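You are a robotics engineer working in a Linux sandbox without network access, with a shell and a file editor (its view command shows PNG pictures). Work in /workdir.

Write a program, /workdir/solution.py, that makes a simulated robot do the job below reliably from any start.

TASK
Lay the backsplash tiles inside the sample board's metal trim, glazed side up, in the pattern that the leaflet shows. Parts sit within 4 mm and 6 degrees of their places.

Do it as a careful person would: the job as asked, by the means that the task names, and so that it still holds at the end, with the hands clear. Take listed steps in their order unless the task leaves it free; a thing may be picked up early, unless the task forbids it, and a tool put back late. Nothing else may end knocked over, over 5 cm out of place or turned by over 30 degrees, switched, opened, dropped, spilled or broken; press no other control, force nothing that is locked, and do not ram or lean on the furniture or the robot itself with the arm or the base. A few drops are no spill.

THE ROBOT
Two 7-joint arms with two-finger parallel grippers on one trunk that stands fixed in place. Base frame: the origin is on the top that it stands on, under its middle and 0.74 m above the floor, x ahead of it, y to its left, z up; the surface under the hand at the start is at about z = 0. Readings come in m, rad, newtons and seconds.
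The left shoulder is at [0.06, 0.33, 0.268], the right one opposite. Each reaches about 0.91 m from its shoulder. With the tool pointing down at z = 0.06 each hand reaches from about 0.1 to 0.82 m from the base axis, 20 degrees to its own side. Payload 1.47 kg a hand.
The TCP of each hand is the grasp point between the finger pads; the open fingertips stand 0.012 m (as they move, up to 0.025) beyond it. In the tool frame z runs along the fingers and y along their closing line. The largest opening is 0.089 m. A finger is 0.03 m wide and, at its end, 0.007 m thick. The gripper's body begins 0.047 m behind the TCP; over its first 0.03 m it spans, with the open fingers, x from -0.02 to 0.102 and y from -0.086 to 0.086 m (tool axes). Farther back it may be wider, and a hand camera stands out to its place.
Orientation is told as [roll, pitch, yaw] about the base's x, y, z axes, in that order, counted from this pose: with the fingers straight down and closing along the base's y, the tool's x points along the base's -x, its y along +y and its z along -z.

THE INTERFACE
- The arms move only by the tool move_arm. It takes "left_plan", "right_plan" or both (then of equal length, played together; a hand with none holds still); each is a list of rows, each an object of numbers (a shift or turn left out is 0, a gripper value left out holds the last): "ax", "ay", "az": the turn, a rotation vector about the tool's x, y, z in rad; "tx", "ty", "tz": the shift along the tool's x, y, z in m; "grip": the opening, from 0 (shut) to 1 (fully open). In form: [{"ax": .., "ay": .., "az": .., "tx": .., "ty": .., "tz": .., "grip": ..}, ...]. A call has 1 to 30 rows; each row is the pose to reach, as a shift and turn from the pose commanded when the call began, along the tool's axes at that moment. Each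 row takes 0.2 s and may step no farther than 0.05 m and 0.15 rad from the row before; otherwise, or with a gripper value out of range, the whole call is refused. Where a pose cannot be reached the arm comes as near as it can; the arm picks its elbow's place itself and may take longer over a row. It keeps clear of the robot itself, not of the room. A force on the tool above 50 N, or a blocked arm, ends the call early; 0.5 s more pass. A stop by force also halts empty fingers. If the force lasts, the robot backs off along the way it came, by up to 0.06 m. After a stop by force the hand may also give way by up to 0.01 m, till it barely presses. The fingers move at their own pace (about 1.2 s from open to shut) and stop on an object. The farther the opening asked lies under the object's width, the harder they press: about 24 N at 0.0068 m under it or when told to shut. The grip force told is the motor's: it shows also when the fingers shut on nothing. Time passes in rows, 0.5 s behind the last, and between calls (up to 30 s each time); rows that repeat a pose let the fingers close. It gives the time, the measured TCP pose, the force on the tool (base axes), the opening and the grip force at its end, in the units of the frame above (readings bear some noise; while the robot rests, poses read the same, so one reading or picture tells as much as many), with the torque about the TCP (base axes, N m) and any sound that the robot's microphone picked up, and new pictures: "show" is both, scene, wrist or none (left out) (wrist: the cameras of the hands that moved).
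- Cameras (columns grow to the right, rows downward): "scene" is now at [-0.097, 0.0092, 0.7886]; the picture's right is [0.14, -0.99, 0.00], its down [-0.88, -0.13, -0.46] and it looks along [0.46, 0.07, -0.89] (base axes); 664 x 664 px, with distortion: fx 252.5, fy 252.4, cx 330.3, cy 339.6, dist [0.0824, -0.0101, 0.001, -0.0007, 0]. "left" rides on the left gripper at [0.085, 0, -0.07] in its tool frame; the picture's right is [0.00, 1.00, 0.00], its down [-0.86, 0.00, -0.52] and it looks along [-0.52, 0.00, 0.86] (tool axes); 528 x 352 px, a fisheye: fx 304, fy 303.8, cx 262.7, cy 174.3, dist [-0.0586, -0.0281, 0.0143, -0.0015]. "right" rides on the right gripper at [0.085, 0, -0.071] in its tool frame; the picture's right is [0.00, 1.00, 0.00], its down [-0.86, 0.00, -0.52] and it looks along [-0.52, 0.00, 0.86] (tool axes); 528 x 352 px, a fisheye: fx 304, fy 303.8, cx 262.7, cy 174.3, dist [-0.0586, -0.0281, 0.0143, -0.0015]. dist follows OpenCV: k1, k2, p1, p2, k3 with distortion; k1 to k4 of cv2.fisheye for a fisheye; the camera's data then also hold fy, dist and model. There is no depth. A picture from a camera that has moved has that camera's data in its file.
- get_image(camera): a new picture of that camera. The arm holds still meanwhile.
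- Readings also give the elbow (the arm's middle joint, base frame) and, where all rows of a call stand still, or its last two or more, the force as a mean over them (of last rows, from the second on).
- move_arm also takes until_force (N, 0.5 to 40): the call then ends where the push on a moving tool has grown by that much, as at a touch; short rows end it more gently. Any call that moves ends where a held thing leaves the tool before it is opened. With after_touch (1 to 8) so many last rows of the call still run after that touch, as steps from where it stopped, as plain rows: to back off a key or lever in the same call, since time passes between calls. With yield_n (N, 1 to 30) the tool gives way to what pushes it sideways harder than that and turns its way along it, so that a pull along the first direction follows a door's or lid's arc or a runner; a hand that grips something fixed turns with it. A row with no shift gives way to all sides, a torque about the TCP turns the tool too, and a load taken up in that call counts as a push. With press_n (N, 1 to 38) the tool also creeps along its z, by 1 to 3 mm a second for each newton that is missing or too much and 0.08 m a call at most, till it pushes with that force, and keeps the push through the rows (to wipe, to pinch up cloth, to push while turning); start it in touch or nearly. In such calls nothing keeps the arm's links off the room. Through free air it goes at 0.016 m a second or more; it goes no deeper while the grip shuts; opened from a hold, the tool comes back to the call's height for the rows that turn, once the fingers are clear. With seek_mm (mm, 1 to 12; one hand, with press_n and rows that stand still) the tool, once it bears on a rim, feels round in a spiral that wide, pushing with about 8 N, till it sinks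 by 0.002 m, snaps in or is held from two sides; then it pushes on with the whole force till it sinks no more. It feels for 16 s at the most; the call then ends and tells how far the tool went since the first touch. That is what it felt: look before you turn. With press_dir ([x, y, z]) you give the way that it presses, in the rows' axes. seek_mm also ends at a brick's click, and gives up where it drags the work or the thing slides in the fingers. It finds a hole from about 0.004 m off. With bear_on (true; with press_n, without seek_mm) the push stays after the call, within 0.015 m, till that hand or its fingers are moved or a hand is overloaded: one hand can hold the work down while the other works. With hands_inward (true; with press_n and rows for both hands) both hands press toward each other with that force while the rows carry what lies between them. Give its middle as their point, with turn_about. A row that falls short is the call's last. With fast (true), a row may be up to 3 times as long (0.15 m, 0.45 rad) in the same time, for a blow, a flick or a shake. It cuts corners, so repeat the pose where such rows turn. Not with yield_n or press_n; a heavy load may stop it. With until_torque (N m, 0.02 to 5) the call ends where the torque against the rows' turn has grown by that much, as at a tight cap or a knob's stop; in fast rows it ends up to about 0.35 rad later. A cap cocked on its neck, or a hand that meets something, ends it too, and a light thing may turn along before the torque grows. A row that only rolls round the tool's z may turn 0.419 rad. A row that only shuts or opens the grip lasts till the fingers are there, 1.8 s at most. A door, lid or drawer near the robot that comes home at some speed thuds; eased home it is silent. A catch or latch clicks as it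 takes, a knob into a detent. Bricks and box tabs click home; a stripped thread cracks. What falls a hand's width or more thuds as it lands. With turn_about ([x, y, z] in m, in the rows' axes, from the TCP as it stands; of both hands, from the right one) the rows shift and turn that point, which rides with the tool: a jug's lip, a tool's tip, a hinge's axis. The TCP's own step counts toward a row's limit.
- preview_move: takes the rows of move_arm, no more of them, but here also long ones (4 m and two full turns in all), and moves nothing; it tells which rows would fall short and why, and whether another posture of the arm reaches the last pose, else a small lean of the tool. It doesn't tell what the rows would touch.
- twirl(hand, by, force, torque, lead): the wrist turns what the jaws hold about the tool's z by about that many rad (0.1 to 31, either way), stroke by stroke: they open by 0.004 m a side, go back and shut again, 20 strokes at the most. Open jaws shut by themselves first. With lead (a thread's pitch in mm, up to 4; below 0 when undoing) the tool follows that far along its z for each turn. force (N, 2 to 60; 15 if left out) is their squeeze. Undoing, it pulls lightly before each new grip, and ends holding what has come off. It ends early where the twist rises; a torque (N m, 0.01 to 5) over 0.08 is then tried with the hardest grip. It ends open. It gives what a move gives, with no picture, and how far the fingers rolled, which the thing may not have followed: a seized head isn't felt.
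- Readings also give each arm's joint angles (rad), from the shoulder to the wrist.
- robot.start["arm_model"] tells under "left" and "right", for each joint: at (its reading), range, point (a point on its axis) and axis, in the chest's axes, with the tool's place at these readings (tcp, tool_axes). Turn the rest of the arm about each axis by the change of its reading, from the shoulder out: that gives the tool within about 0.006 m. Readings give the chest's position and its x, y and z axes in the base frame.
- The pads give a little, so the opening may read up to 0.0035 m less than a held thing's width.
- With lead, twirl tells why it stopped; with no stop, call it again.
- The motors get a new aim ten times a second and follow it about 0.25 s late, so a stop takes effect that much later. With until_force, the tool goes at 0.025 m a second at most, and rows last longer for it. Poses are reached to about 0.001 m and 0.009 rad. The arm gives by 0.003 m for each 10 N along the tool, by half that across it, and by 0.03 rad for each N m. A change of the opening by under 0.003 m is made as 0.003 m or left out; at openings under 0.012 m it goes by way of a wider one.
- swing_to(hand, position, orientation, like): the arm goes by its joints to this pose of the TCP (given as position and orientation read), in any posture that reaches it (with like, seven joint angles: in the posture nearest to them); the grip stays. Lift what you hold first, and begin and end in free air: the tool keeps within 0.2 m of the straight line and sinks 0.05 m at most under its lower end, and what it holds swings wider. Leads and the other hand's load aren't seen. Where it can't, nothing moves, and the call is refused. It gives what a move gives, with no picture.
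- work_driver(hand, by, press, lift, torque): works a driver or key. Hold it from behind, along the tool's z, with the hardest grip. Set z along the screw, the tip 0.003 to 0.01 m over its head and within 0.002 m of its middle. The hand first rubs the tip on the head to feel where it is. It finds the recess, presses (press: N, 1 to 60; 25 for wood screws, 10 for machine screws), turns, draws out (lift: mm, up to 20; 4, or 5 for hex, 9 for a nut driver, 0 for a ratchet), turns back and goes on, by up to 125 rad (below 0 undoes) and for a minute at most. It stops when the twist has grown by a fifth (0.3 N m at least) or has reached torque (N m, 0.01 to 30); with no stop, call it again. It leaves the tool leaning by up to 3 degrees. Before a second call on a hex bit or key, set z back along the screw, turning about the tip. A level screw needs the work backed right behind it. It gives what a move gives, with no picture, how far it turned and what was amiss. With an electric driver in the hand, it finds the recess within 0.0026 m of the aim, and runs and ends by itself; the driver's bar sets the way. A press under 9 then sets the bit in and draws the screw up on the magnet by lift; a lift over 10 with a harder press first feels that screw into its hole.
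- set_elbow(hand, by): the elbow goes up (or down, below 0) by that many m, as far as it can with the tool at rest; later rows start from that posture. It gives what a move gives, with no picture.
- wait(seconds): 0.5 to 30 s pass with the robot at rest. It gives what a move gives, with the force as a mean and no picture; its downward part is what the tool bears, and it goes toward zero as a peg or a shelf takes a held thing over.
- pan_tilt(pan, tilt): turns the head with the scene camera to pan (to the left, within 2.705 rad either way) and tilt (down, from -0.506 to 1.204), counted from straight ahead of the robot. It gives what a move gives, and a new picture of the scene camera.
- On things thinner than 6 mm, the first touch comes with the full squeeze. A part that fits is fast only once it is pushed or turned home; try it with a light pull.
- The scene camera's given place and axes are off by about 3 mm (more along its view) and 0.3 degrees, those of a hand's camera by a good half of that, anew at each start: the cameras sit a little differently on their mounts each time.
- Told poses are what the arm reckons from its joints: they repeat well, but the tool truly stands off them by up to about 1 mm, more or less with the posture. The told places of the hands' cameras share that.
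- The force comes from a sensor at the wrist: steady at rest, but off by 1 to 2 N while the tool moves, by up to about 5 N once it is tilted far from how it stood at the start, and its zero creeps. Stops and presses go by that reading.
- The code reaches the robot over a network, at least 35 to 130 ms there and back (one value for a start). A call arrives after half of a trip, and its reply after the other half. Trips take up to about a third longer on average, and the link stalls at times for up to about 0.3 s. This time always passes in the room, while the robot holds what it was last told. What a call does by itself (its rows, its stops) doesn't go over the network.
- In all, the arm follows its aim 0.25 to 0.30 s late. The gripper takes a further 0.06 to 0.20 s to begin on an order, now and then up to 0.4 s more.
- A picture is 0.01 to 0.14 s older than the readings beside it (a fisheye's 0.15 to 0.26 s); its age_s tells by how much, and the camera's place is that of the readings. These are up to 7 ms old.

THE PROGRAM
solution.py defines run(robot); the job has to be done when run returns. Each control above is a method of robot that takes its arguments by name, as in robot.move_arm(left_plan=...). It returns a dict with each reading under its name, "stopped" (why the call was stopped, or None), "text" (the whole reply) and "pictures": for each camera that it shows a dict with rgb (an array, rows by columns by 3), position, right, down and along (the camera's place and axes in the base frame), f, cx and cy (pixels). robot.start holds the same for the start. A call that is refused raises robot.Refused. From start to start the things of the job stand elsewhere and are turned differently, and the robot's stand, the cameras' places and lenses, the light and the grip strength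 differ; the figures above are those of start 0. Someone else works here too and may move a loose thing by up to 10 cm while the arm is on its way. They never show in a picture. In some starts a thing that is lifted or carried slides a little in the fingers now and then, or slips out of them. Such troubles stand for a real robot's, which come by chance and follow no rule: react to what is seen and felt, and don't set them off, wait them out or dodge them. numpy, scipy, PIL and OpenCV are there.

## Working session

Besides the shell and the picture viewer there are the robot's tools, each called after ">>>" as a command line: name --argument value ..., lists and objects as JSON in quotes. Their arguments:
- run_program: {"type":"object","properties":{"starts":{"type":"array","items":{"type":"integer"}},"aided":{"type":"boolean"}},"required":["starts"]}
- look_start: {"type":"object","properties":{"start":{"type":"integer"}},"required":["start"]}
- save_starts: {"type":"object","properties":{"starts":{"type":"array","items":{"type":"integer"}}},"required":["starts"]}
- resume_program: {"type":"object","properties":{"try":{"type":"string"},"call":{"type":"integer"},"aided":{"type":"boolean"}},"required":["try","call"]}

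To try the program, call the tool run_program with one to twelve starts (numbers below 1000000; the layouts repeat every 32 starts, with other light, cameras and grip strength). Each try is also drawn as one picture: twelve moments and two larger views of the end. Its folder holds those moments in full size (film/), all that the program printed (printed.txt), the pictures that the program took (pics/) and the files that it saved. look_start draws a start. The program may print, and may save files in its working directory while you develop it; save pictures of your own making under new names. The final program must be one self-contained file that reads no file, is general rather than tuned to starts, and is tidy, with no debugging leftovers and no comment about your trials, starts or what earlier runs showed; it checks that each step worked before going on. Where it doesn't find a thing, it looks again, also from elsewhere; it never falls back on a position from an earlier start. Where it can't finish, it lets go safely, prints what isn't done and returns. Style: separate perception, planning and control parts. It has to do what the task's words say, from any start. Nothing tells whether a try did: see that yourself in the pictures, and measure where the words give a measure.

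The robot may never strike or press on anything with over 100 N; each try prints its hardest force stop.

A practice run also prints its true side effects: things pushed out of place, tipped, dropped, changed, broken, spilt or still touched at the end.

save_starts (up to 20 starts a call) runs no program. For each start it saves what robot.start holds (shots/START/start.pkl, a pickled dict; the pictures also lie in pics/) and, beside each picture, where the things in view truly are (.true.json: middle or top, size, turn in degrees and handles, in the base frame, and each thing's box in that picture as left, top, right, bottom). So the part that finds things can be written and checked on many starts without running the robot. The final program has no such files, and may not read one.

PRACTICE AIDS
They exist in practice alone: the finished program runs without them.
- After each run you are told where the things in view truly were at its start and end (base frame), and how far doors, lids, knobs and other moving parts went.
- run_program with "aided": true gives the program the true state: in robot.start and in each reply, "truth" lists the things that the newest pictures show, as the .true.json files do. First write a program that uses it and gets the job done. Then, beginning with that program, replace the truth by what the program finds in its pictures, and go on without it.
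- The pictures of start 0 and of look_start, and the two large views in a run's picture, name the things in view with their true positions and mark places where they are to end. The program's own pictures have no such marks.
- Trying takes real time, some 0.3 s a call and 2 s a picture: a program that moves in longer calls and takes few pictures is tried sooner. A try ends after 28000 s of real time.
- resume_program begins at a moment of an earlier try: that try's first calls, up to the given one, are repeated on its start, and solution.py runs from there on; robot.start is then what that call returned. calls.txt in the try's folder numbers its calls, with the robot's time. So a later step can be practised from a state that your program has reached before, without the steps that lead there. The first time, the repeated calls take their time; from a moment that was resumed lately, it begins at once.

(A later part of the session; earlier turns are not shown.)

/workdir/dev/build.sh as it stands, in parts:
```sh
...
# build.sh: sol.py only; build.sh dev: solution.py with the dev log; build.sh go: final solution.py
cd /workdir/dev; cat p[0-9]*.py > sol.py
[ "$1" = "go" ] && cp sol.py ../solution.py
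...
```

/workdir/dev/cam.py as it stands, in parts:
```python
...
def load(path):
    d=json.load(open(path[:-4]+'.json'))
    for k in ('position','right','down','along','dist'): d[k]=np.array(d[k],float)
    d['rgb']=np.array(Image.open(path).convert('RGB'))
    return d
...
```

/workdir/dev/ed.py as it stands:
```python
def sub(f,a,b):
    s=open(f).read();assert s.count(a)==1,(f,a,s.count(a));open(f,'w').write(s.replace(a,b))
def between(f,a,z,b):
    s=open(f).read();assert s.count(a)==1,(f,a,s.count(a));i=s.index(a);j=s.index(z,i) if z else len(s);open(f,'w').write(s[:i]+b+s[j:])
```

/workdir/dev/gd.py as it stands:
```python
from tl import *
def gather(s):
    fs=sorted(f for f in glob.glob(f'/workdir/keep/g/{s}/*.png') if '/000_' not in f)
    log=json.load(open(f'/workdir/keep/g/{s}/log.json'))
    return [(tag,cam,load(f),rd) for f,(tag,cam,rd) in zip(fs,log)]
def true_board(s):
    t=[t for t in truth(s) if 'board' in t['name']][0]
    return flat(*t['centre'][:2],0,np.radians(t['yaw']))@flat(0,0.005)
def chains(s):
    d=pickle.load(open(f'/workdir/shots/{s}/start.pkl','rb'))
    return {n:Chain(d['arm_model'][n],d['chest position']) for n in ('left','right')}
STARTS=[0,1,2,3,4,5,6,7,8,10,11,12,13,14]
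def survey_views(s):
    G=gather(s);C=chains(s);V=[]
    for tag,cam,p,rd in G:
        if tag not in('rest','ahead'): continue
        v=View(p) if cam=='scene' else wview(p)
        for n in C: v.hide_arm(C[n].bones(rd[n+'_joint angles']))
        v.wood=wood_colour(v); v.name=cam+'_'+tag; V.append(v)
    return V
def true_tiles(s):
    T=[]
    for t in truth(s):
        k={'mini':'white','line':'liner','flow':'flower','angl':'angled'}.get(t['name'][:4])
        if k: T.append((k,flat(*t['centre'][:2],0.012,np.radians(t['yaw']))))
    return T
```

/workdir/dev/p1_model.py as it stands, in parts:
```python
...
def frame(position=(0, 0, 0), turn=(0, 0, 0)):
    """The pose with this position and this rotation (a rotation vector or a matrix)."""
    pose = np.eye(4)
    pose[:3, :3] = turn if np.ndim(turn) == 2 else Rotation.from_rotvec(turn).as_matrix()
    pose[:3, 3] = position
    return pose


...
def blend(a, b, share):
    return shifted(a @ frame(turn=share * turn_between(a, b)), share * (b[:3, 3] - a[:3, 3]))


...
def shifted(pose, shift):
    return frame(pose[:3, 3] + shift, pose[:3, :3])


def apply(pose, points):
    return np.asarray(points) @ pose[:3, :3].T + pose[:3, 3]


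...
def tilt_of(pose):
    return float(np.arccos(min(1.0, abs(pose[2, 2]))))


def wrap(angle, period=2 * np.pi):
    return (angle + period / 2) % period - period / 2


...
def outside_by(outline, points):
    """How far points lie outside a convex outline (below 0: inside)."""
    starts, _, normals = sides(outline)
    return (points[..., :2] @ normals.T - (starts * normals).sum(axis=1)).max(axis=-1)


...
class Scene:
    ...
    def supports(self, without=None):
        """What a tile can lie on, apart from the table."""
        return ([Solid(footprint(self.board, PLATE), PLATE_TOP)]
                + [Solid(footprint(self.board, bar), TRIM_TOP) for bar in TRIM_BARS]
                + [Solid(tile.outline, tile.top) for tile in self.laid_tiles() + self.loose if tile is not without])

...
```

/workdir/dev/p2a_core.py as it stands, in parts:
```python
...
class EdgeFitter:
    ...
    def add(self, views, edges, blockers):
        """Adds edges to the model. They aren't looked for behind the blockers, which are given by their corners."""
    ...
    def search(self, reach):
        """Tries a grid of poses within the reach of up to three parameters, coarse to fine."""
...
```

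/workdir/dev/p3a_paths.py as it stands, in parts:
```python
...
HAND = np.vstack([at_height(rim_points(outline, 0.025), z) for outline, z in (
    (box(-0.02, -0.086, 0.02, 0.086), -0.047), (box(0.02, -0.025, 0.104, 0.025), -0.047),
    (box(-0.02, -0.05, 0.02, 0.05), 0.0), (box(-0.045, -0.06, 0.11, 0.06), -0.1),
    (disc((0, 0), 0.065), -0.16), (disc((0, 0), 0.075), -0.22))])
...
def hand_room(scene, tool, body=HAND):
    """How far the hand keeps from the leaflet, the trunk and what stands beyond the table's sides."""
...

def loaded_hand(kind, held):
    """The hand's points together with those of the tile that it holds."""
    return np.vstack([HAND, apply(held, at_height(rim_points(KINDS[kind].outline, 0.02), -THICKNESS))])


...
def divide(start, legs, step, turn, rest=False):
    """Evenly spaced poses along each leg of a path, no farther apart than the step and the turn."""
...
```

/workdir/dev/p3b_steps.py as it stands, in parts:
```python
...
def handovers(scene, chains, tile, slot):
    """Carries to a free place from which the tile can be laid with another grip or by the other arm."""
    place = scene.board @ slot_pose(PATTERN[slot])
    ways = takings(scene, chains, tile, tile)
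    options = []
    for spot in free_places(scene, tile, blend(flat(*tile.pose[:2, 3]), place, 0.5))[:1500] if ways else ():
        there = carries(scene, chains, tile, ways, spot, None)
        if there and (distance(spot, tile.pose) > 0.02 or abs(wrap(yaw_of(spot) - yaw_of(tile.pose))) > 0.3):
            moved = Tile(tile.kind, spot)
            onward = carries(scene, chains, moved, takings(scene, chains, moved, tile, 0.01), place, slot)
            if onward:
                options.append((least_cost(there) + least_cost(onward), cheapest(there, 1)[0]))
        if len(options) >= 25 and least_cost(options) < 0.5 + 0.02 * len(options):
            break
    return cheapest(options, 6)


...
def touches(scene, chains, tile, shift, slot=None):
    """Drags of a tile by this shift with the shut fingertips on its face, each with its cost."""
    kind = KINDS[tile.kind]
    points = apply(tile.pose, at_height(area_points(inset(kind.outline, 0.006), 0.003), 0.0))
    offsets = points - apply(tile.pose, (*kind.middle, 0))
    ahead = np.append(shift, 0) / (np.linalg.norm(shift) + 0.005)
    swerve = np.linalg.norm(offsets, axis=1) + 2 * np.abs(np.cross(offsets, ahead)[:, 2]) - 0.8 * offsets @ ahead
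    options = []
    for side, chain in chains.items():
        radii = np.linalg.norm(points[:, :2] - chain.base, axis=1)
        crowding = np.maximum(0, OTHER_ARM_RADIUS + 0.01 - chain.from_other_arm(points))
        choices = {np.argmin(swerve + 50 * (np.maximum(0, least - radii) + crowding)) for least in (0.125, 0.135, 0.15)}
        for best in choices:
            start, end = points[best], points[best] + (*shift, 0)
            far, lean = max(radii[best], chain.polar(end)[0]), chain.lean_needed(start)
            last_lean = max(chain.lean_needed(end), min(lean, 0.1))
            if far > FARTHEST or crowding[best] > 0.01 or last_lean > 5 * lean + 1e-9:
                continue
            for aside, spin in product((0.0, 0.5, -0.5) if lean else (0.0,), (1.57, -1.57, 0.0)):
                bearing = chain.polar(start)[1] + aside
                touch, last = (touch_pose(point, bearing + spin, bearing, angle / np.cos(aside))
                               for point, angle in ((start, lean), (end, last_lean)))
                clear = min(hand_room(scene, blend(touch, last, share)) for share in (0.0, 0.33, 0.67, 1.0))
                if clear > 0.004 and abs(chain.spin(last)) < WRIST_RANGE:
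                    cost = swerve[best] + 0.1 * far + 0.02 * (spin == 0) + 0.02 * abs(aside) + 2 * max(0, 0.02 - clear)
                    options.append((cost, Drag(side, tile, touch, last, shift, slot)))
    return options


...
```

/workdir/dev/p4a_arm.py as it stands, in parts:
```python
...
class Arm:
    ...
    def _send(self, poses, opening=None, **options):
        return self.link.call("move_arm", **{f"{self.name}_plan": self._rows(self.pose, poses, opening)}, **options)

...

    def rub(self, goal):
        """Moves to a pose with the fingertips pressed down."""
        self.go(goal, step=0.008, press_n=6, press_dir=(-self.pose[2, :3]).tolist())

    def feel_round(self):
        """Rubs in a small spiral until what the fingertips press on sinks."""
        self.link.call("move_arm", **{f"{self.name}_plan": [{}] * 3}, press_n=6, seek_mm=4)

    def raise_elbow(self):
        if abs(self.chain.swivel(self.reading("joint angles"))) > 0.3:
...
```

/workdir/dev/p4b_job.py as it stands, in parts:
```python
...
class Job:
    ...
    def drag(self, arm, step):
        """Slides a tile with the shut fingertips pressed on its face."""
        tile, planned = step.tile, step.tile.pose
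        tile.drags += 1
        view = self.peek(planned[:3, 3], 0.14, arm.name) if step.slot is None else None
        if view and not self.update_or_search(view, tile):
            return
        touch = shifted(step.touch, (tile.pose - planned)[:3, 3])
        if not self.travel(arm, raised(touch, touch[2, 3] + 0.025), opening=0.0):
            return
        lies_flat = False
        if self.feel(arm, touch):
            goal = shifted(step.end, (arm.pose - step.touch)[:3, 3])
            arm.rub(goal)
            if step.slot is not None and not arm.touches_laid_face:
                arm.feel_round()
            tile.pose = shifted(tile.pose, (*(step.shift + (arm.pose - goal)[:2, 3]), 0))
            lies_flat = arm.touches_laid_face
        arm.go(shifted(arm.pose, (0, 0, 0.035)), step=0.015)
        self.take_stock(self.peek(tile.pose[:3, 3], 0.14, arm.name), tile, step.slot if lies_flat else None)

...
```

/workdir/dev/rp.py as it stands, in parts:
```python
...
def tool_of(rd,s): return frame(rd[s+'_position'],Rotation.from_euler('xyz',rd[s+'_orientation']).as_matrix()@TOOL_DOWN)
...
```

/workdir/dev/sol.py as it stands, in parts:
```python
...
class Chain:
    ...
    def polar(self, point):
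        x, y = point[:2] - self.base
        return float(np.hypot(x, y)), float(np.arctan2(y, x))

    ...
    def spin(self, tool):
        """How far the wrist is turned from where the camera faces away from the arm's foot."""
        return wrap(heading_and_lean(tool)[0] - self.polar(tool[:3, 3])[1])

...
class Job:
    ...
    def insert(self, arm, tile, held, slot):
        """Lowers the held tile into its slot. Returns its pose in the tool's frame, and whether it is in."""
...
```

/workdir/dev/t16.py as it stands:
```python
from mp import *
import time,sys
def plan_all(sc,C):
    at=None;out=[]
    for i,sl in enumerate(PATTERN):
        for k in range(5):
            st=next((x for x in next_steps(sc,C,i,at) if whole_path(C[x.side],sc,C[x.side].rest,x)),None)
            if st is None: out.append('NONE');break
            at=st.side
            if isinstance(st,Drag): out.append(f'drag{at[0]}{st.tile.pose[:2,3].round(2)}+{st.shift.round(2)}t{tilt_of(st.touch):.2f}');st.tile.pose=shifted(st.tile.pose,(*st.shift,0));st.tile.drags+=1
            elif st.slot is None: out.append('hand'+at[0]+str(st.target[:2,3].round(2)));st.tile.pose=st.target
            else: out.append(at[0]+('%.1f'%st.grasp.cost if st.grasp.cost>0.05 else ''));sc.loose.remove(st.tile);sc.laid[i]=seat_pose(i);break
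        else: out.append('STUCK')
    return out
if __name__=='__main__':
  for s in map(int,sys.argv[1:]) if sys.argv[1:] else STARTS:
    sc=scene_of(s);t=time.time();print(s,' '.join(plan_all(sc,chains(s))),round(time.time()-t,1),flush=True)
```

```bash
cd /workdir; python3 - <<'EOF'
import json,numpy as np
L=json.load(open('runs/014_start11/log.json'))
for h,rng in (('right',range(36,41)),('left',range(70,75))):
  for i in rng:
    c=L[i-1];r=c['reply'];a=c['args']
    print(i,c['name'],len(a.get(h+'_plan',[])),r.get('time_s'),r.get(h+'_position'),r.get(h+'_orientation'),r.get(h+'_wrist_force'),r.get(h+'_wrist_torque'),r.get(h+'_joint angles'),a.get('press_dir'))
print(L[72]['reply']['text'][-400:]);print([{k:round(v,4) for k,v in r.items()} for r in L[72]['args']['left_plan'][-1:]])
EOF
```

```text
36 set_elbow 0 59.7 [0.1057, -0.1045, 0.1901] [-0.002, 0.003, -1.773] [0.0, -0.2, -0.1] [0.03, 0.01, 0.0] [1.241, -0.888, 0.117, 2.841, 0.101, 1.185, -0.091] None
37 move_arm 20 64.3 [0.0489, -0.199, 0.0616] [0.571, 0.002, 2.77] [-0.2, -0.1, 0.3] [0.02, -0.03, 0.01] [0.953, -0.398, 0.548, 2.93, 0.344, 1.159, 1.543] None
38 move_arm 11 67.1 [0.0484, -0.1988, 0.0348] [0.572, 0.002, 2.77] [-0.1, 0.0, 0.3] [0.02, -0.01, 0.02] [0.927, -0.264, 0.583, 2.944, 0.33, 1.012, 1.564] None
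39 move_arm 12 70.1 [0.0629, -0.1162, 0.0368] [0.113, 0.0, 2.764] [-0.1, 0.0, 0.4] [0.01, -0.02, 0.0] [1.045, -0.44, 0.632, 3.03, 0.513, 0.646, 1.553] [-0.001999998666666933, -0.5413136876688419, 0.8408183463434256]
40 move_arm 4 71.5 [0.063, -0.1168, 0.0715] [0.112, 0.0, 2.764] [-0.1, -0.1, 0.0] [0.01, 0.0, 0.0] [1.065, -0.627, 0.576, 3.005, 0.489, 0.855, 1.553] None
70 get_image 0 None None None None None None None
71 move_arm 22 92.6 [0.1885, 0.374, 0.0618] [-0.555, -0.002, -0.775] [-1.0, -1.4, 1.4] [0.26, -0.22, -0.02] [-1.038, -0.407, 0.559, 2.93, 0.358, 1.15, 1.541] None
72 move_arm 11 95.5 [0.1881, 0.3742, 0.035] [-0.555, 0.0, -0.775] [-1.1, -1.3, 3.9] [0.3, -0.18, -0.04] [-1.059, -0.271, 0.585, 2.946, 0.34, 1.002, 1.564] None
73 move_arm 16 99.3 [0.2836, 0.4349, 0.0388] [-0.105, 0.002, -0.773] [-0.6, -0.2, 0.2] [0.03, -0.09, 0.0] [-1.005, -0.307, 0.639, 2.932, 0.4, 0.599, 1.623] [-0.0, 0.5269433002033015, 0.8499004402698316]
74 move_arm 4 100.7 [0.2835, 0.4343, 0.0734] [-0.105, 0.002, -0.772] [-0.5, -0.4, 0.0] [0.06, -0.07, 0.0] [-0.967, -0.469, 0.583, 2.908, 0.412, 0.782, 1.606] None
]
right_wrist_torque: [0.02, 0.02, 0.0]
right_grip_width: 0.0884
right_grasp_force: 0.0
right_joint angles: [-0.166, -0.654, -0.305, 2.29, -0.188, 1.484, 0.209]
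right_elbow: [-0.0788, -0.323, 0.5311]
left joints allow a turn about the tool's z of: [5.061, -1.745]
chest position: [0.0001, 0.0002, 0.2679]
chest axes: [[1.0, 0.0, 0.0], [0.0, 1.0, 0.0], [0.0, 0.0, 1.0]]
head pan, tilt: [-0.099, 1.014]
[{'tx': -0.0257, 'ty': 0.0944, 'tz': -0.0592, 'ax': -0.4411, 'ay': -0.0008, 'az': -0.0019}]
```

View /workdir/runs/014_start11/film.png

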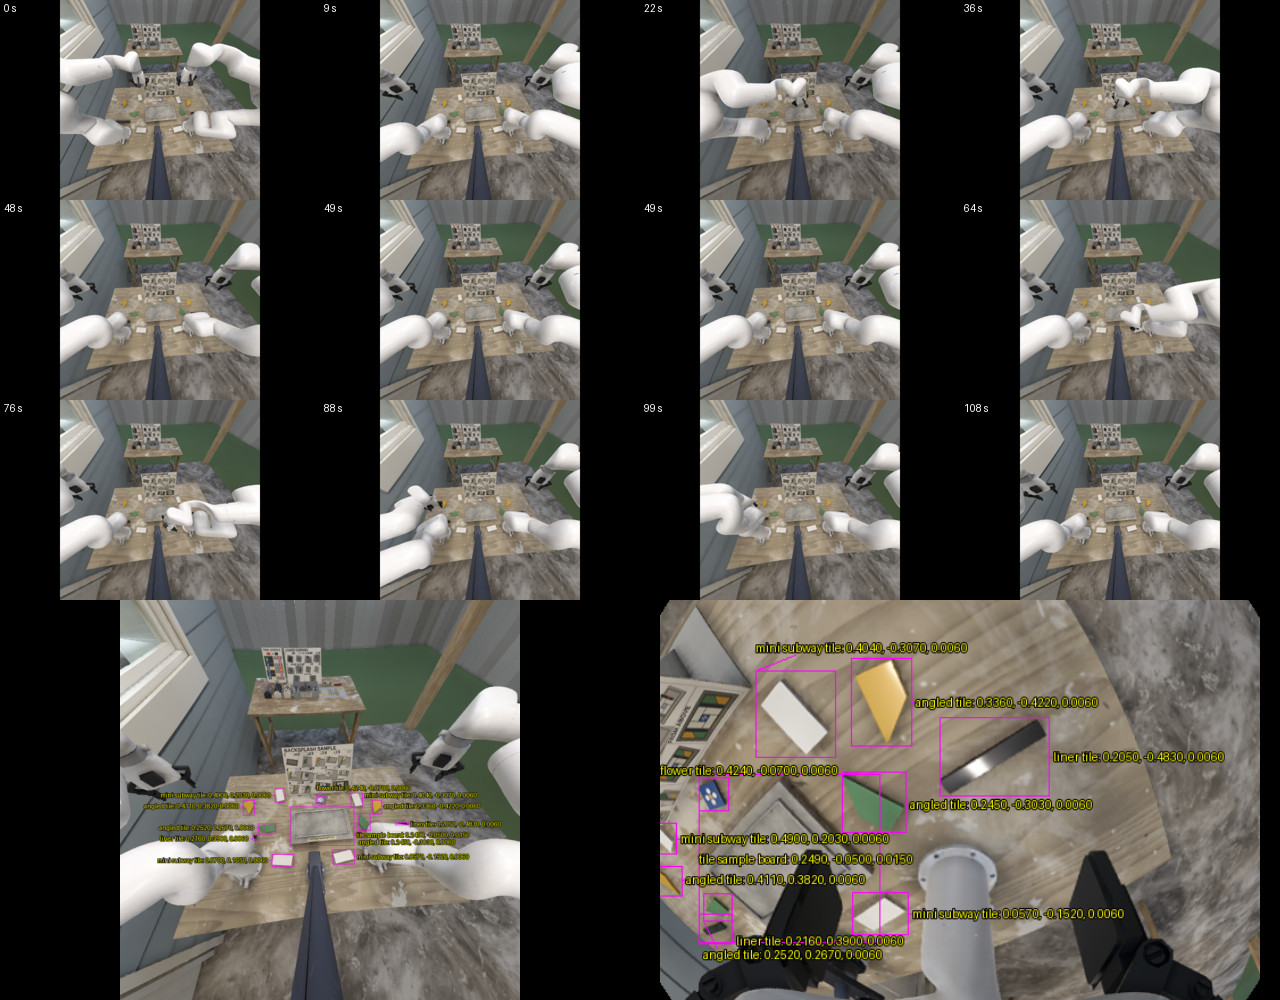

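```bash
cd /workdir; python3 - <<'EOF'
import json,numpy as np,re,sys
sys.path.insert(0,'dev')
from rp import *
from gd import chains
for s,h in ((1,'right'),(11,'left')):
  L=json.load(open(f'runs/014_start{s}/log.json'));C=chains(s)[h];seen=set()
  for i,c in enumerate(L):
    r=c.get('reply',{})
    if h+'_position' in r: T=tool_of(r,h)
    if c['name']=='preview_move' and h+'_plan' in c['args']:
        rows=c['args'][h+'_plan'];P=[T@frame([x['tx'],x['ty'],x['tz']],[x['ax'],x['ay'],x['az']]) for x in rows]
        if P[-1][2,3]>0.05: continue
        m=re.search(r'row ([\d, ]+) \(row.*short by ([\d.]+) m',r['text'])
        k=next(j for j,p in enumerate(P) if p[2,3]<0.05);p=P[k]
        key='r%.3f lean %.2f spin %.1f aside %.1f'%(C.polar(p[:3,3])[0],tilt_of(p),C.spin(p),wrap(np.arctan2(-p[1,2],-p[0,2])-C.polar(p[:3,3])[1]))+' '+(str([int(x)-1-k for x in m[1].split(',')])+m[2] if m else 'OK')
        if key not in seen: print(s,key);seen.add(key)
EOF
```

```text
1 r0.129 lean 0.51 spin 1.6 aside -0.0 [-1, 0]0.005
1 r0.129 lean 0.51 spin -1.6 aside -0.0 [-1, 0]0.007
1 r0.132 lean 0.50 spin 1.6 aside -0.0 [-1, 0]0.004
1 r0.132 lean 0.50 spin -1.6 aside -0.0 [-1, 0]0.005
1 r0.130 lean 0.57 spin 2.0 aside 0.5 [-1, 0]0.004
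1 r0.130 lean 0.57 spin -1.1 aside 0.5 [-1, 0]0.004
1 r0.132 lean 0.57 spin 2.0 aside 0.5 [0]0.022
1 r0.132 lean 0.57 spin -1.1 aside 0.5 [0]0.025
1 r0.132 lean 0.50 spin 1.6 aside 0.0 [-1, 0]0.004
1 r0.132 lean 0.50 spin -1.6 aside 0.0 [-1, 0]0.004
1 r0.130 lean 0.50 spin 1.6 aside -0.0 [-1, 0]0.005
1 r0.130 lean 0.50 spin -1.6 aside -0.0 [-1, 0]0.005
1 r0.131 lean 0.57 spin 2.0 aside 0.5 [-1, 0]0.004
1 r0.131 lean 0.57 spin -1.1 aside 0.5 [-1, 0]0.004
1 r0.131 lean 0.57 spin 1.1 aside -0.5 [-1, 0]0.004
1 r0.131 lean 0.57 spin -2.0 aside -0.5 [-1, 0]0.004
1 r0.123 lean 0.50 spin -0.0 aside -0.0 OK
1 r0.146 lean 0.43 spin 1.6 aside 0.0 OK
11 r0.132 lean 0.50 spin 1.6 aside -0.0 [-1, 0]0.004
11 r0.132 lean 0.50 spin -1.6 aside -0.0 [-1, 0]0.004
11 r0.131 lean 0.50 spin 1.6 aside -0.0 [-1, 0]0.004
11 r0.131 lean 0.50 spin -1.6 aside -0.0 [-1, 0]0.004
11 r0.133 lean 0.56 spin 2.0 aside 0.5 [0]0.012
11 r0.133 lean 0.56 spin -1.1 aside 0.5 [0]0.014
11 r0.132 lean 0.57 spin 2.0 aside 0.5 [0]0.023
11 r0.132 lean 0.57 spin -1.1 aside 0.5 [0]0.023
11 r0.135 lean 0.48 spin 1.6 aside -0.0 [0]0.029
11 r0.135 lean 0.48 spin -1.6 aside -0.0 [0]0.025
11 r0.136 lean 0.55 spin 2.0 aside 0.5 OK
```

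```bash
cd /workdir/dev; cat > /tmp/e1.py <<'EOF'
import sys;sys.path.insert(0,'/workdir/dev')
from ed import *
f='p3a_paths.py'
sub(f,'def loaded_hand(','''def headroom(solids, tool):
    """How far the gripper's body keeps from the low things under it."""
    points = apply(tool, HAND[HAND[:, 2] < 0])
    return min(np.maximum(outside_by(solid.outline, points), points[:, 2] - solid.top).min() for solid in solids)


def loaded_hand(''')
f='p3b_steps.py'
sub(f,'''                clear = min(hand_room(scene, blend(touch, last, share)) for share in (0.0, 0.33, 0.67, 1.0))
''','''                way = [blend(touch, last, share) for share in (0.0, 0.33, 0.67, 1.0)]
                clear = min(min(hand_room(scene, tool), headroom(solids, tool)) for tool in way)
''')
sub(f,'''                    cost = swerve[best] + 0.1 * far + 0.02 * (spin == 0) + 0.02 * abs(aside) + 2 * max(0, 0.02 - clear)
''','''                    awkward = (spin == 0) != (radii[best] < 0.142)
                    cost = swerve[best] + 0.1 * far + 0.04 * awkward + 0.02 * abs(aside) + 2 * max(0, 0.02 - clear)
''')
sub(f,'''    options = []
    for side, chain in chains.items():
        radii''','''    solids, options = scene.supports(tile), []
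    for side, chain in chains.items():
        radii''')
sub(f,'for least in (0.125, 0.135, 0.15)}','for least in (0.122, 0.132, 0.145)}')
f='p4a_arm.py'
between(f,'    def rub(','    def feel_round','''    def rub(self, goal):
        """Moves to a pose with the fingertips pressed down, in stages that each change the lean only a little."""
        for stage in divide(self.pose, [[goal]], 0.1, 0.07):
            start = self.pose
            poses = [start] + divide(start, [[shifted(stage, (0, 0, start[2, 3] - stage[2, 3]))]], 0.006, 0.03, rest=True)
            if self._send(poses, press_n=6, press_dir=(-start[2, :3]).tolist())["stopped"]:
                break

''')
sub('p4b_job.py','''            goal = shifted(step.end, (arm.pose - step.touch)[:3, 3])''','''            goal = shifted(step.end, (touch - step.touch)[:3, 3])''')
EOF
python3 /tmp/e1.py; ./build.sh dev; python3 t16.py 1 10 11 14
```

```text
1 l l l l l l r dragr[ 0.17 -0.32]+[ 0.09 -0.13]t0.50 r r r r 1.8
10 l l l l r l dragr[ 0.16 -0.22]+[0.02 0.06]t0.42 r dragl[0.17 0.42]+[0.09 0.04]t0.44 l r r r 2.1
11 l l r r l0.5 r r0.4 dragr[ 0.04 -0.21]+[0.04 0.09]t0.57 l0.4 dragl[0.18 0.37]+[0.09 0.04]t0.50 l r l0.2 2.5
14 dragr[ 0.18 -0.26]+[0.07 0.04]t0.49 r0.2 r r r r r l l l l dragl[0.18 0.38]+[0.07 0.03]t0.44 l 2.3
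```

>>> run_program --starts '[1,2,4,5,6,7,8,10,11,12,14,15]'

```text
start 1: the program ran to its end; ended at 486 s after 376 calls; force stops 0; side effects: none; picture: runs/015_start1/film.png
truly, at the start (base frame, m): tile sample board middle [0.311, -0.072, 0.015], turned -88.0 degrees; angled tile middle [0.304, -0.368, 0.006], turned 89.0 degrees; angled tile middle [0.448, 0.241, 0.006], turned 170.0 degrees; liner tile middle [0.416, -0.476, 0.006], turned 95.0 degrees; mini subway tile middle [0.262, 0.205, 0.006], turned -14.0 degrees; mini subway tile middle [0.168, -0.323, 0.006], turned 176.0 degrees; flower tile middle [0.609, 0.251, 0.006], turned 173.0 degrees; mini subway tile middle [0.585, 0.168, 0.006], turned 77.0 degrees; mini subway tile middle [0.435, -0.293, 0.006], turned -89.0 degrees; liner tile middle [0.424, 0.392, 0.006], turned -109.0 degrees; angled tile middle [0.457, -0.404, 0.006], turned -81.0 degrees; angled tile middle [0.581, 0.388, 0.006], turned -3.0 degrees; leaflet middle [0.669, -0.146, 0.133], turned -89.0 degrees
truly, at the end (base frame, m): tile sample board middle [0.311, -0.072, 0.015], turned -88.0 degrees; angled tile middle [0.287, 0.053, 0.026], turned -88.0 degrees; angled tile middle [0.339, 0.055, 0.026], turned 92.0 degrees; liner tile middle [0.321, -0.158, 0.026], turned 92.0 degrees; mini subway tile middle [0.341, -0.02, 0.026], turned -88.0 degrees; mini subway tile middle [0.295, -0.121, 0.026], turned -88.0 degrees; flower tile middle [0.318, -0.071, 0.026], turned 92.0 degrees; mini subway tile middle [0.266, -0.048, 0.026], turned 2.0 degrees; mini subway tile middle [0.369, -0.094, 0.026], turned 2.0 degrees; liner tile middle [0.315, 0.017, 0.026], turned -88.0 degrees; angled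 tile middle [0.296, -0.198, 0.026], turned -88.0 degrees; angled tile middle [0.348, -0.197, 0.026], turned 92.0 degrees
All tiles are laid.
{'carry': 11, 'drag': 2, 'set_down': 0, 'lose': 1, 'check_board': 1, 'feels_laid': 0} blocked 5 stops 29

start 2: the program ran to its end; ended at 466 s after 337 calls; force stops 0; side effects: none; picture: runs/015_start2/film.png
truly, at the start (base frame, m): tile sample board middle [0.324, 0.109, 0.015], turned -94.0 degrees; angled tile middle [0.254, -0.185, 0.006], turned -61.0 degrees; angled tile middle [0.472, 0.446, 0.006], turned -103.0 degrees; liner tile middle [0.441, -0.348, 0.006], turned 33.0 degrees; mini subway tile middle [0.325, 0.378, 0.006], turned -110.0 degrees; mini subway tile middle [0.261, -0.347, 0.006], turned 23.0 degrees; flower tile middle [0.524, 0.054, 0.006], turned 126.0 degrees; mini subway tile middle [0.484, 0.355, 0.006], turned -97.0 degrees; mini subway tile middle [0.423, -0.122, 0.006], turned 87.0 degrees; liner tile middle [0.478, 0.572, 0.006], turned -60.0 degrees; angled tile middle [0.566, -0.225, 0.006], turned -64.0 degrees; angled tile middle [0.153, 0.494, 0.006], turned -26.0 degrees; leaflet middle [0.681, 0.07, 0.133], turned -89.0 degrees
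truly, at the end (base frame, m): tile sample board middle [0.324, 0.109, 0.015], turned -94.0 degrees; angled tile middle [0.312, 0.236, 0.026], turned -94.0 degrees; angled tile middle [0.364, 0.233, 0.026], turned 86.0 degrees; liner tile middle [0.324, 0.023, 0.026], turned 87.0 degrees; mini subway tile middle [0.281, 0.139, 0.026], turned 176.0 degrees; mini subway tile middle [0.302, 0.061, 0.026], turned 87.0 degrees; flower tile middle [0.331, 0.11, 0.026], turned 86.0 degrees; mini subway tile middle [0.359, 0.16, 0.026], turned -94.0 degrees; mini subway tile middle [0.379, 0.082, 0.026], turned 177.0 degrees; liner tile middle [0.336, 0.198, 0.026], turned -94.0 degrees; angled tile middle [0.296, -0.014, 0.026], turned -94.0 degrees; angled tile middle [0.347, -0.018, 0.026], turned 87.0 degrees
All tiles are laid.
{'carry': 11, 'drag': 2, 'set_down': 0, 'lose': 0, 'check_board': 1, 'feels_laid': 0} blocked 1 stops 18

start 4: the program ran to its end; ended at 523 s after 416 calls; force stops 0; side effects: none; picture: runs/015_start4/film.png
truly, at the start (base frame, m): tile sample board middle [0.352, -0.064, 0.015], turned 172.0 degrees; angled tile middle [0.313, -0.257, 0.006], turned -89.0 degrees; angled tile middle [0.502, 0.476, 0.006], turned -159.0 degrees; liner tile middle [0.407, -0.465, 0.006], turned 48.0 degrees; mini subway tile middle [0.363, 0.276, 0.006], turned -121.0 degrees; mini subway tile middle [0.227, -0.339, 0.006], turned 67.0 degrees; flower tile middle [0.501, 0.115, 0.006], turned 112.0 degrees; mini subway tile middle [0.594, 0.293, 0.006], turned 136.0 degrees; mini subway tile middle [0.473, -0.239, 0.006], turned -98.0 degrees; liner tile middle [0.185, 0.253, 0.006], turned 57.0 degrees; angled tile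 middle [0.485, -0.326, 0.006], turned 94.0 degrees; angled tile middle [0.342, 0.135, 0.006], turned 143.0 degrees; leaflet middle [0.669, -0.043, 0.133], turned -93.0 degrees
truly, at the end (base frame, m): tile sample board middle [0.352, -0.064, 0.015], turned 172.0 degrees; angled tile middle [0.225, -0.078, 0.026], turned -8.0 degrees; angled tile middle [0.231, -0.026, 0.026], turned 172.0 degrees; liner tile middle [0.44, -0.082, 0.026], turned 172.0 degrees; mini subway tile middle [0.321, -0.117, 0.026], turned -98.0 degrees; mini subway tile middle [0.306, -0.038, 0.026], turned -8.0 degrees; flower tile middle [0.353, -0.07, 0.026], turned 82.0 degrees; mini subway tile middle [0.385, -0.024, 0.026], turned 82.0 degrees; mini subway tile middle [0.399, -0.103, 0.026], turned -8.0 degrees; liner tile middle [0.266, -0.059, 0.026], turned -8.0 degrees; angled tile middle [0.473, -0.114, 0.026], turned -8.0 degrees; angled tile middle [0.48, -0.062, 0.026], turned 172.0 degrees
All tiles are laid.
{'carry': 17, 'drag': 1, 'set_down': 0, 'lose': 5, 'check_board': 1, 'feels_laid': 0} blocked 9 stops 30

start 5: the program ran to its end; ended at 508 s after 374 calls; force stops 0; side effects: none; picture: runs/015_start5/film.png
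truly, at the start (base frame, m): tile sample board middle [0.299, 0.046, 0.015], turned 27.0 degrees; angled tile middle [0.332, -0.238, 0.006], turned 178.0 degrees; angled tile middle [0.449, 0.4, 0.006], turned -87.0 degrees; liner tile middle [0.293, -0.368, 0.006], turned -50.0 degrees; mini subway tile middle [0.261, 0.291, 0.006], turned -66.0 degrees; mini subway tile middle [0.544, -0.417, 0.006], turned 52.0 degrees; flower tile middle [0.557, 0.318, 0.006], turned 132.0 degrees; mini subway tile middle [0.434, 0.293, 0.006], turned -85.0 degrees; mini subway tile middle [0.431, -0.2, 0.006], turned -90.0 degrees; liner tile middle [0.411, 0.502, 0.006], turned 78.0 degrees; angled tile middle [0.556, -0.235, 0.006], turned -125.0 degrees; angled tile middle [0.3, 0.416, 0.006], turned -91.0 degrees; leaflet middle [0.638, 0.049, 0.133], turned -88.0 degrees
truly, at the end (base frame, m): tile sample board middle [0.299, 0.046, 0.015], turned 27.0 degrees; angled tile middle [0.196, -0.029, 0.026], turned 27.0 degrees; angled tile middle [0.173, 0.017, 0.026], turned -153.0 degrees; liner tile middle [0.217, 0.011, 0.026], turned 27.0 degrees; mini subway tile middle [0.351, 0.052, 0.026], turned -153.0 degrees; mini subway tile middle [0.297, -0.005, 0.026], turned 117.0 degrees; flower tile middle [0.296, 0.051, 0.026], turned 28.0 degrees; mini subway tile middle [0.294, 0.108, 0.026], turned -63.0 degrees; mini subway tile middle [0.239, 0.052, 0.026], turned 27.0 degrees; liner tile middle [0.373, 0.09, 0.026], turned 28.0 degrees; angled tile middle [0.42, 0.086, 0.026], turned 27.0 degrees; angled tile middle [0.397, 0.131, 0.026], turned -152.0 degrees
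All tiles are laid.
{'carry': 12, 'drag': 1, 'set_down': 1, 'lose': 0, 'check_board': 2, 'feels_laid': 0} blocked 5 stops 19

start 6: the program ran to its end; ended at 584 s after 444 calls; force stops 0; side effects: none; picture: runs/015_start6/film.png
truly, at the start (base frame, m): tile sample board middle [0.279, 0.124, 0.015], turned 91.0 degrees; angled tile middle [0.275, -0.155, 0.006], turned 154.0 degrees; angled tile middle [0.601, 0.38, 0.006], turned -67.0 degrees; liner tile middle [0.419, -0.385, 0.006], turned 114.0 degrees; mini subway tile middle [0.22, 0.345, 0.006], turned -91.0 degrees; mini subway tile middle [0.326, -0.27, 0.006], turned 73.0 degrees; flower tile middle [0.494, 0.136, 0.006], turned -100.0 degrees; mini subway tile middle [0.477, 0.245, 0.006], turned -81.0 degrees; mini subway tile middle [0.492, -0.112, 0.006], turned -86.0 degrees; liner tile middle [0.408, 0.569, 0.006], turned 149.0 degrees; angled tile middle [0.627, -0.241, 0.006], turned -76.0 degrees; angled tile middle [0.146, 0.48, 0.006], turned -130.0 degrees; leaflet middle [0.675, 0.031, 0.133], turned -91.0 degrees
truly, at the end (base frame, m): tile sample board middle [0.279, 0.124, 0.015], turned 91.0 degrees; angled tile middle [0.301, -0.002, 0.026], turned 91.0 degrees; angled tile middle [0.477, 0.24, 0.018], turned -63.0 degrees; liner tile middle [0.274, 0.035, 0.026], turned 91.0 degrees; mini subway tile middle [0.222, 0.147, 0.026], turned -180.0 degrees; mini subway tile middle [0.324, 0.098, 0.026], turned -179.0 degrees; flower tile middle [0.274, 0.122, 0.026], turned -90.0 degrees; mini subway tile middle [0.477, 0.245, 0.006], turned -81.0 degrees; mini subway tile middle [0.248, 0.072, 0.026], turned -89.0 degrees; liner tile middle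 [0.408, 0.569, 0.006], turned 149.0 degrees; angled tile middle [0.249, -0.003, 0.026], turned -89.0 degrees; angled tile middle [0.146, 0.48, 0.006], turned -130.0 degrees
Not done: the white tile of step 8 couldn't be laid. Tiles not laid: 8 (white), 9 (liner), 10 (yellow), 11 (green).
{'carry': 17, 'drag': 9, 'set_down': 1, 'lose': 16, 'check_board': 1, 'feels_laid': 0} blocked 0 stops 16

start 7: the program ran to its end; ended at 449 s after 329 calls; force stops 0; side effects: none; picture: runs/015_start7/film.png
truly, at the start (base frame, m): tile sample board middle [0.324, 0.003, 0.015], turned -94.0 degrees; angled tile middle [0.257, -0.251, 0.006], turned 136.0 degrees; angled tile middle [0.532, 0.37, 0.006], turned -108.0 degrees; liner tile middle [0.455, -0.51, 0.006], turned -160.0 degrees; mini subway tile middle [0.373, 0.304, 0.006], turned 95.0 degrees; mini subway tile middle [0.371, -0.28, 0.006], turned -157.0 degrees; flower tile middle [0.507, 0.107, 0.006], turned 139.0 degrees; mini subway tile middle [0.51, 0.228, 0.006], turned -173.0 degrees; mini subway tile middle [0.514, -0.073, 0.006], turned 22.0 degrees; liner tile middle [0.389, 0.527, 0.006], turned -114.0 degrees; angled tile middle [0.497, -0.332, 0.006], turned 150.0 degrees; angled tile middle [0.243, 0.262, 0.006], turned -83.0 degrees; leaflet middle [0.679, -0.055, 0.133], turned -89.0 degrees
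truly, at the end (base frame, m): tile sample board middle [0.324, 0.003, 0.015], turned -94.0 degrees; angled tile middle [0.346, -0.125, 0.026], turned 87.0 degrees; angled tile middle [0.295, -0.121, 0.026], turned -94.0 degrees; liner tile middle [0.338, 0.091, 0.026], turned -94.0 degrees; mini subway tile middle [0.302, -0.045, 0.026], turned 86.0 degrees; mini subway tile middle [0.282, 0.032, 0.026], turned 175.0 degrees; flower tile middle [0.331, 0.003, 0.026], turned 86.0 degrees; mini subway tile middle [0.379, -0.025, 0.026], turned 176.0 degrees; mini subway tile middle [0.36, 0.051, 0.026], turned 86.0 degrees; liner tile middle [0.323, -0.083, 0.026], turned 86.0 degrees; angled tile middle [0.366, 0.126, 0.026], turned 86.0 degrees; angled tile middle [0.314, 0.129, 0.026], turned -94.0 degrees
All tiles are laid.
{'carry': 13, 'drag': 1, 'set_down': 1, 'lose': 1, 'check_board': 2, 'feels_laid': 0} blocked 0 stops 16

start 8: the program ran to its end; ended at 422 s after 310 calls; force stops 0; side effects: none; picture: runs/015_start8/film.png
truly, at the start (base frame, m): tile sample board middle [0.297, -0.046, 0.015], turned -179.0 degrees; angled tile middle [0.32, -0.328, 0.006], turned 127.0 degrees; angled tile middle [0.503, 0.414, 0.006], turned 36.0 degrees; liner tile middle [0.425, -0.551, 0.006], turned 82.0 degrees; mini subway tile middle [0.595, 0.163, 0.006], turned -82.0 degrees; mini subway tile middle [0.165, -0.45, 0.006], turned -143.0 degrees; flower tile middle [0.296, 0.135, 0.006], turned -37.0 degrees; mini subway tile middle [0.474, 0.162, 0.006], turned -4.0 degrees; mini subway tile middle [0.503, -0.321, 0.006], turned 80.0 degrees; liner tile middle [0.577, 0.284, 0.006], turned 105.0 degrees; angled tile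 middle [0.52, -0.431, 0.006], turned -77.0 degrees; angled tile middle [0.222, 0.28, 0.006], turned 124.0 degrees; leaflet middle [0.679, -0.12, 0.133], turned -90.0 degrees
truly, at the end (base frame, m): tile sample board middle [0.297, -0.046, 0.015], turned -179.0 degrees; angled tile middle [0.423, -0.023, 0.026], turned -179.0 degrees; angled tile middle [0.171, -0.029, 0.026], turned -179.0 degrees; liner tile middle [0.387, -0.05, 0.026], turned -179.0 degrees; mini subway tile middle [0.322, -0.001, 0.026], turned -89.0 degrees; mini subway tile middle [0.249, -0.027, 0.026], turned 1.0 degrees; flower tile middle [0.3, -0.051, 0.026], turned -88.0 degrees; mini subway tile middle [0.35, -0.077, 0.026], turned 1.0 degrees; mini subway tile middle [0.275, -0.103, 0.026], turned 91.0 degrees; liner tile middle [0.212, -0.054, 0.026], turned 1.0 degrees; angled tile middle [0.424, -0.074, 0.026], turned 1.0 degrees; angled tile middle [0.173, -0.08, 0.026], turned 1.0 degrees
All tiles are laid.
{'carry': 11, 'drag': 1, 'set_down': 0, 'lose': 0, 'check_board': 1, 'feels_laid': 0} blocked 0 stops 17

start 10: the program ran to its end; ended at 492 s after 344 calls; force stops 0; side effects: none; picture: runs/015_start10/film.png
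truly, at the start (base frame, m): tile sample board middle [0.367, 0.114, 0.015], turned -94.0 degrees; angled tile middle [0.132, -0.041, 0.006], turned -96.0 degrees; angled tile middle [0.362, 0.629, 0.006], turned -94.0 degrees; liner tile middle [0.318, -0.342, 0.006], turned -56.0 degrees; mini subway tile middle [0.168, 0.412, 0.006], turned -4.0 degrees; mini subway tile middle [0.157, -0.225, 0.006], turned 22.0 degrees; flower tile middle [0.534, 0.079, 0.006], turned -68.0 degrees; mini subway tile middle [0.51, 0.361, 0.006], turned -94.0 degrees; mini subway tile middle [0.435, -0.166, 0.006], turned 68.0 degrees; liner tile middle [0.528, 0.464, 0.006], turned 49.0 degrees; angled tile middle [0.621, -0.27, 0.006], turned 33.0 degrees; angled tile middle [0.334, 0.438, 0.006], turned -73.0 degrees; leaflet middle [0.679, 0.08, 0.133], turned -90.0 degrees
truly, at the end (base frame, m): tile sample board middle [0.367, 0.114, 0.015], turned -94.0 degrees; angled tile middle [0.392, -0.014, 0.026], turned 87.0 degrees; angled tile middle [0.407, 0.237, 0.026], turned 86.0 degrees; liner tile middle [0.367, 0.028, 0.026], turned -94.0 degrees; mini subway tile middle [0.346, 0.066, 0.026], turned -94.0 degrees; mini subway tile middle [0.422, 0.086, 0.026], turned -3.0 degrees; flower tile middle [0.373, 0.115, 0.026], turned -3.0 degrees; mini subway tile middle [0.402, 0.163, 0.026], turned -94.0 degrees; mini subway tile middle [0.325, 0.143, 0.026], turned 177.0 degrees; liner tile middle [0.379, 0.202, 0.026], turned 86.0 degrees; angled tile middle [0.34, -0.01, 0.026], turned -93.0 degrees; angled tile middle [0.355, 0.241, 0.026], turned -94.0 degrees
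All tiles are laid.
{'carry': 13, 'drag': 2, 'set_down': 0, 'lose': 2, 'check_board': 1, 'feels_laid': 0} blocked 1 stops 25

start 11: the program ran to its end; ended at 528 s after 370 calls; force stops 0; side effects: none; picture: runs/015_start11/film.png
truly, at the start (base frame, m): tile sample board middle [0.249, -0.05, 0.015], turned -90.0 degrees; angled tile middle [0.245, -0.303, 0.006], turned -66.0 degrees; angled tile middle [0.411, 0.382, 0.006], turned 122.0 degrees; liner tile middle [0.205, -0.483, 0.006], turned -179.0 degrees; mini subway tile middle [0.07, 0.165, 0.006], turned -9.0 degrees; mini subway tile middle [0.045, -0.215, 0.006], turned -170.0 degrees; flower tile middle [0.424, -0.07, 0.006], turned 69.0 degrees; mini subway tile middle [0.49, 0.203, 0.006], turned 102.0 degrees; mini subway tile middle [0.404, -0.307, 0.006], turned 94.0 degrees; liner tile middle [0.178, 0.365, 0.006], turned -6.0 degrees; angled tile middle [0.336, -0.422, 0.006], turned 76.0 degrees; angled tile middle [0.252, 0.267, 0.006], turned 5.0 degrees; leaflet middle [0.579, -0.07, 0.133], turned -90.0 degrees
truly, at the end (base frame, m): tile sample board middle [0.249, -0.05, 0.015], turned -90.0 degrees; angled tile middle [0.281, -0.176, 0.026], turned 90.0 degrees; angled tile middle [0.281, 0.076, 0.026], turned 90.0 degrees; liner tile middle [0.254, 0.039, 0.026], turned -90.0 degrees; mini subway tile middle [0.306, -0.073, 0.026], turned 0.0 degrees; mini subway tile middle [0.229, -0.098, 0.026], turned -90.0 degrees; flower tile middle [0.254, -0.047, 0.026], turned 91.0 degrees; mini subway tile middle [0.204, -0.024, 0.026], turned 0.0 degrees; mini subway tile middle [0.281, 0.002, 0.026], turned 90.0 degrees; liner tile middle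 [0.255, -0.136, 0.026], turned -90.0 degrees; angled tile middle [0.23, -0.175, 0.026], turned -90.0 degrees; angled tile middle [0.229, 0.076, 0.026], turned -90.0 degrees
All tiles are laid.
{'carry': 11, 'drag': 4, 'set_down': 0, 'lose': 2, 'check_board': 1, 'feels_laid': 2} blocked 1 stops 39

start 12: the program ran to its end; ended at 483 s after 352 calls; force stops 0; side effects: none; picture: runs/015_start12/film.png
truly, at the start (base frame, m): tile sample board middle [0.213, 0.013, 0.015], turned -95.0 degrees; angled tile middle [0.216, -0.233, 0.006], turned -67.0 degrees; angled tile middle [0.51, 0.294, 0.006], turned -88.0 degrees; liner tile middle [0.341, -0.458, 0.006], turned -96.0 degrees; mini subway tile middle [0.353, 0.263, 0.006], turned -84.0 degrees; mini subway tile middle [0.37, -0.332, 0.006], turned -100.0 degrees; flower tile middle [0.419, -0.036, 0.006], turned -164.0 degrees; mini subway tile middle [0.439, 0.097, 0.006], turned 157.0 degrees; mini subway tile middle [0.401, -0.152, 0.006], turned -17.0 degrees; liner tile middle [0.348, 0.363, 0.006], turned 75.0 degrees; angled tile middle [0.604, -0.357, 0.006], turned 50.0 degrees; angled tile middle [0.202, 0.311, 0.006], turned -114.0 degrees; leaflet middle [0.66, -0.024, 0.133], turned -90.0 degrees
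truly, at the end (base frame, m): 
Not done: the white tile of step 8 couldn't be laid. Tiles not laid: 8 (white), 9 (liner), 10 (yellow), 11 (green).
{'carry': 20, 'drag': 1, 'set_down': 0, 'lose': 3, 'check_board': 0, 'feels_laid': 0} blocked 0 stops 24

start 14: the program ran to its end; ended at 485 s after 350 calls; force stops 0; side effects: none; picture: runs/015_start14/film.png
truly, at the start (base frame, m): tile sample board middle [0.205, 0.019, 0.015], turned -87.0 degrees; angled tile middle [0.178, -0.265, 0.006], turned -95.0 degrees; angled tile middle [0.496, 0.334, 0.006], turned -122.0 degrees; liner tile middle [0.286, -0.415, 0.006], turned -179.0 degrees; mini subway tile middle [0.447, 0.204, 0.006], turned -112.0 degrees; mini subway tile middle [0.416, -0.157, 0.006], turned 82.0 degrees; flower tile middle [0.409, 0.028, 0.006], turned -128.0 degrees; mini subway tile middle [0.272, 0.523, 0.006], turned -112.0 degrees; mini subway tile middle [0.396, -0.247, 0.006], turned 110.0 degrees; liner tile middle [0.334, 0.428, 0.006], turned -106.0 degrees; angled tile middle [0.386, -0.392, 0.006], turned 52.0 degrees; angled tile middle [0.182, 0.378, 0.006], turned 132.0 degrees; leaflet middle [0.629, -0.02, 0.133], turned -90.0 degrees
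truly, at the end (base frame, m): tile sample board middle [0.205, 0.019, 0.015], turned -87.0 degrees; angled tile middle [0.18, 0.144, 0.026], turned -87.0 degrees; angled tile middle [0.191, -0.108, 0.026], turned -87.0 degrees; liner tile middle [0.206, 0.107, 0.026], turned -87.0 degrees; mini subway tile middle [0.16, 0.043, 0.026], turned -177.0 degrees; mini subway tile middle [0.263, -0.003, 0.026], turned -177.0 degrees; flower tile middle [0.211, 0.02, 0.026], turned -177.0 degrees; mini subway tile middle [0.189, -0.031, 0.026], turned 93.0 degrees; mini subway tile middle [0.235, 0.072, 0.026], turned 93.0 degrees; liner tile middle [0.216, -0.067, 0.026], turned 93.0 degrees; angled tile middle [0.231, 0.146, 0.026], turned 93.0 degrees; angled tile middle [0.244, -0.105, 0.026], turned 92.0 degrees
All tiles are laid.
{'carry': 14, 'drag': 2, 'set_down': 0, 'lose': 3, 'check_board': 1, 'feels_laid': 0} blocked 0 stops 26

start 15: the program ran to its end; ended at 481 s after 359 calls; force stops 0; side effects: none; picture: runs/015_start15/film.png
truly, at the start (base frame, m): tile sample board middle [0.349, -0.1, 0.015], turned -90.0 degrees; angled tile middle [0.362, -0.41, 0.006], turned 19.0 degrees; angled tile middle [0.463, 0.148, 0.006], turned -27.0 degrees; liner tile middle [0.18, -0.245, 0.006], turned 2.0 degrees; mini subway tile middle [0.214, 0.181, 0.006], turned -48.0 degrees; mini subway tile middle [0.315, -0.537, 0.006], turned -47.0 degrees; flower tile middle [0.507, -0.052, 0.006], turned -126.0 degrees; mini subway tile middle [0.66, 0.217, 0.006], turned -54.0 degrees; mini subway tile middle [0.578, -0.454, 0.006], turned 54.0 degrees; liner tile middle [0.209, 0.313, 0.006], turned 107.0 degrees; angled tile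 middle [0.47, -0.35, 0.006], turned -102.0 degrees; angled tile middle [0.437, 0.356, 0.006], turned 115.0 degrees; leaflet middle [0.663, -0.113, 0.133], turned -88.0 degrees
truly, at the end (base frame, m): tile sample board middle [0.349, -0.1, 0.015], turned -90.0 degrees; angled tile middle [0.329, 0.026, 0.026], turned -90.0 degrees; angled tile middle [0.381, 0.026, 0.026], turned 90.0 degrees; liner tile middle [0.354, -0.186, 0.026], turned -90.0 degrees; mini subway tile middle [0.381, -0.048, 0.026], turned -90.0 degrees; mini subway tile middle [0.304, -0.073, 0.026], turned 0.0 degrees; flower tile middle [0.355, -0.099, 0.026], turned -90.0 degrees; mini subway tile middle [0.331, -0.148, 0.026], turned -90.0 degrees; mini subway tile middle [0.405, -0.124, 0.026], turned 180.0 degrees; liner tile middle [0.356, -0.011, 0.026], turned 90.0 degrees; angled tile middle [0.329, -0.226, 0.026], turned -90.0 degrees; angled tile middle [0.381, -0.226, 0.026], turned 90.0 degrees
All tiles are laid.
{'carry': 12, 'drag': 2, 'set_down': 0, 'lose': 1, 'check_board': 1, 'feels_laid': 0} blocked 1 stops 23
```

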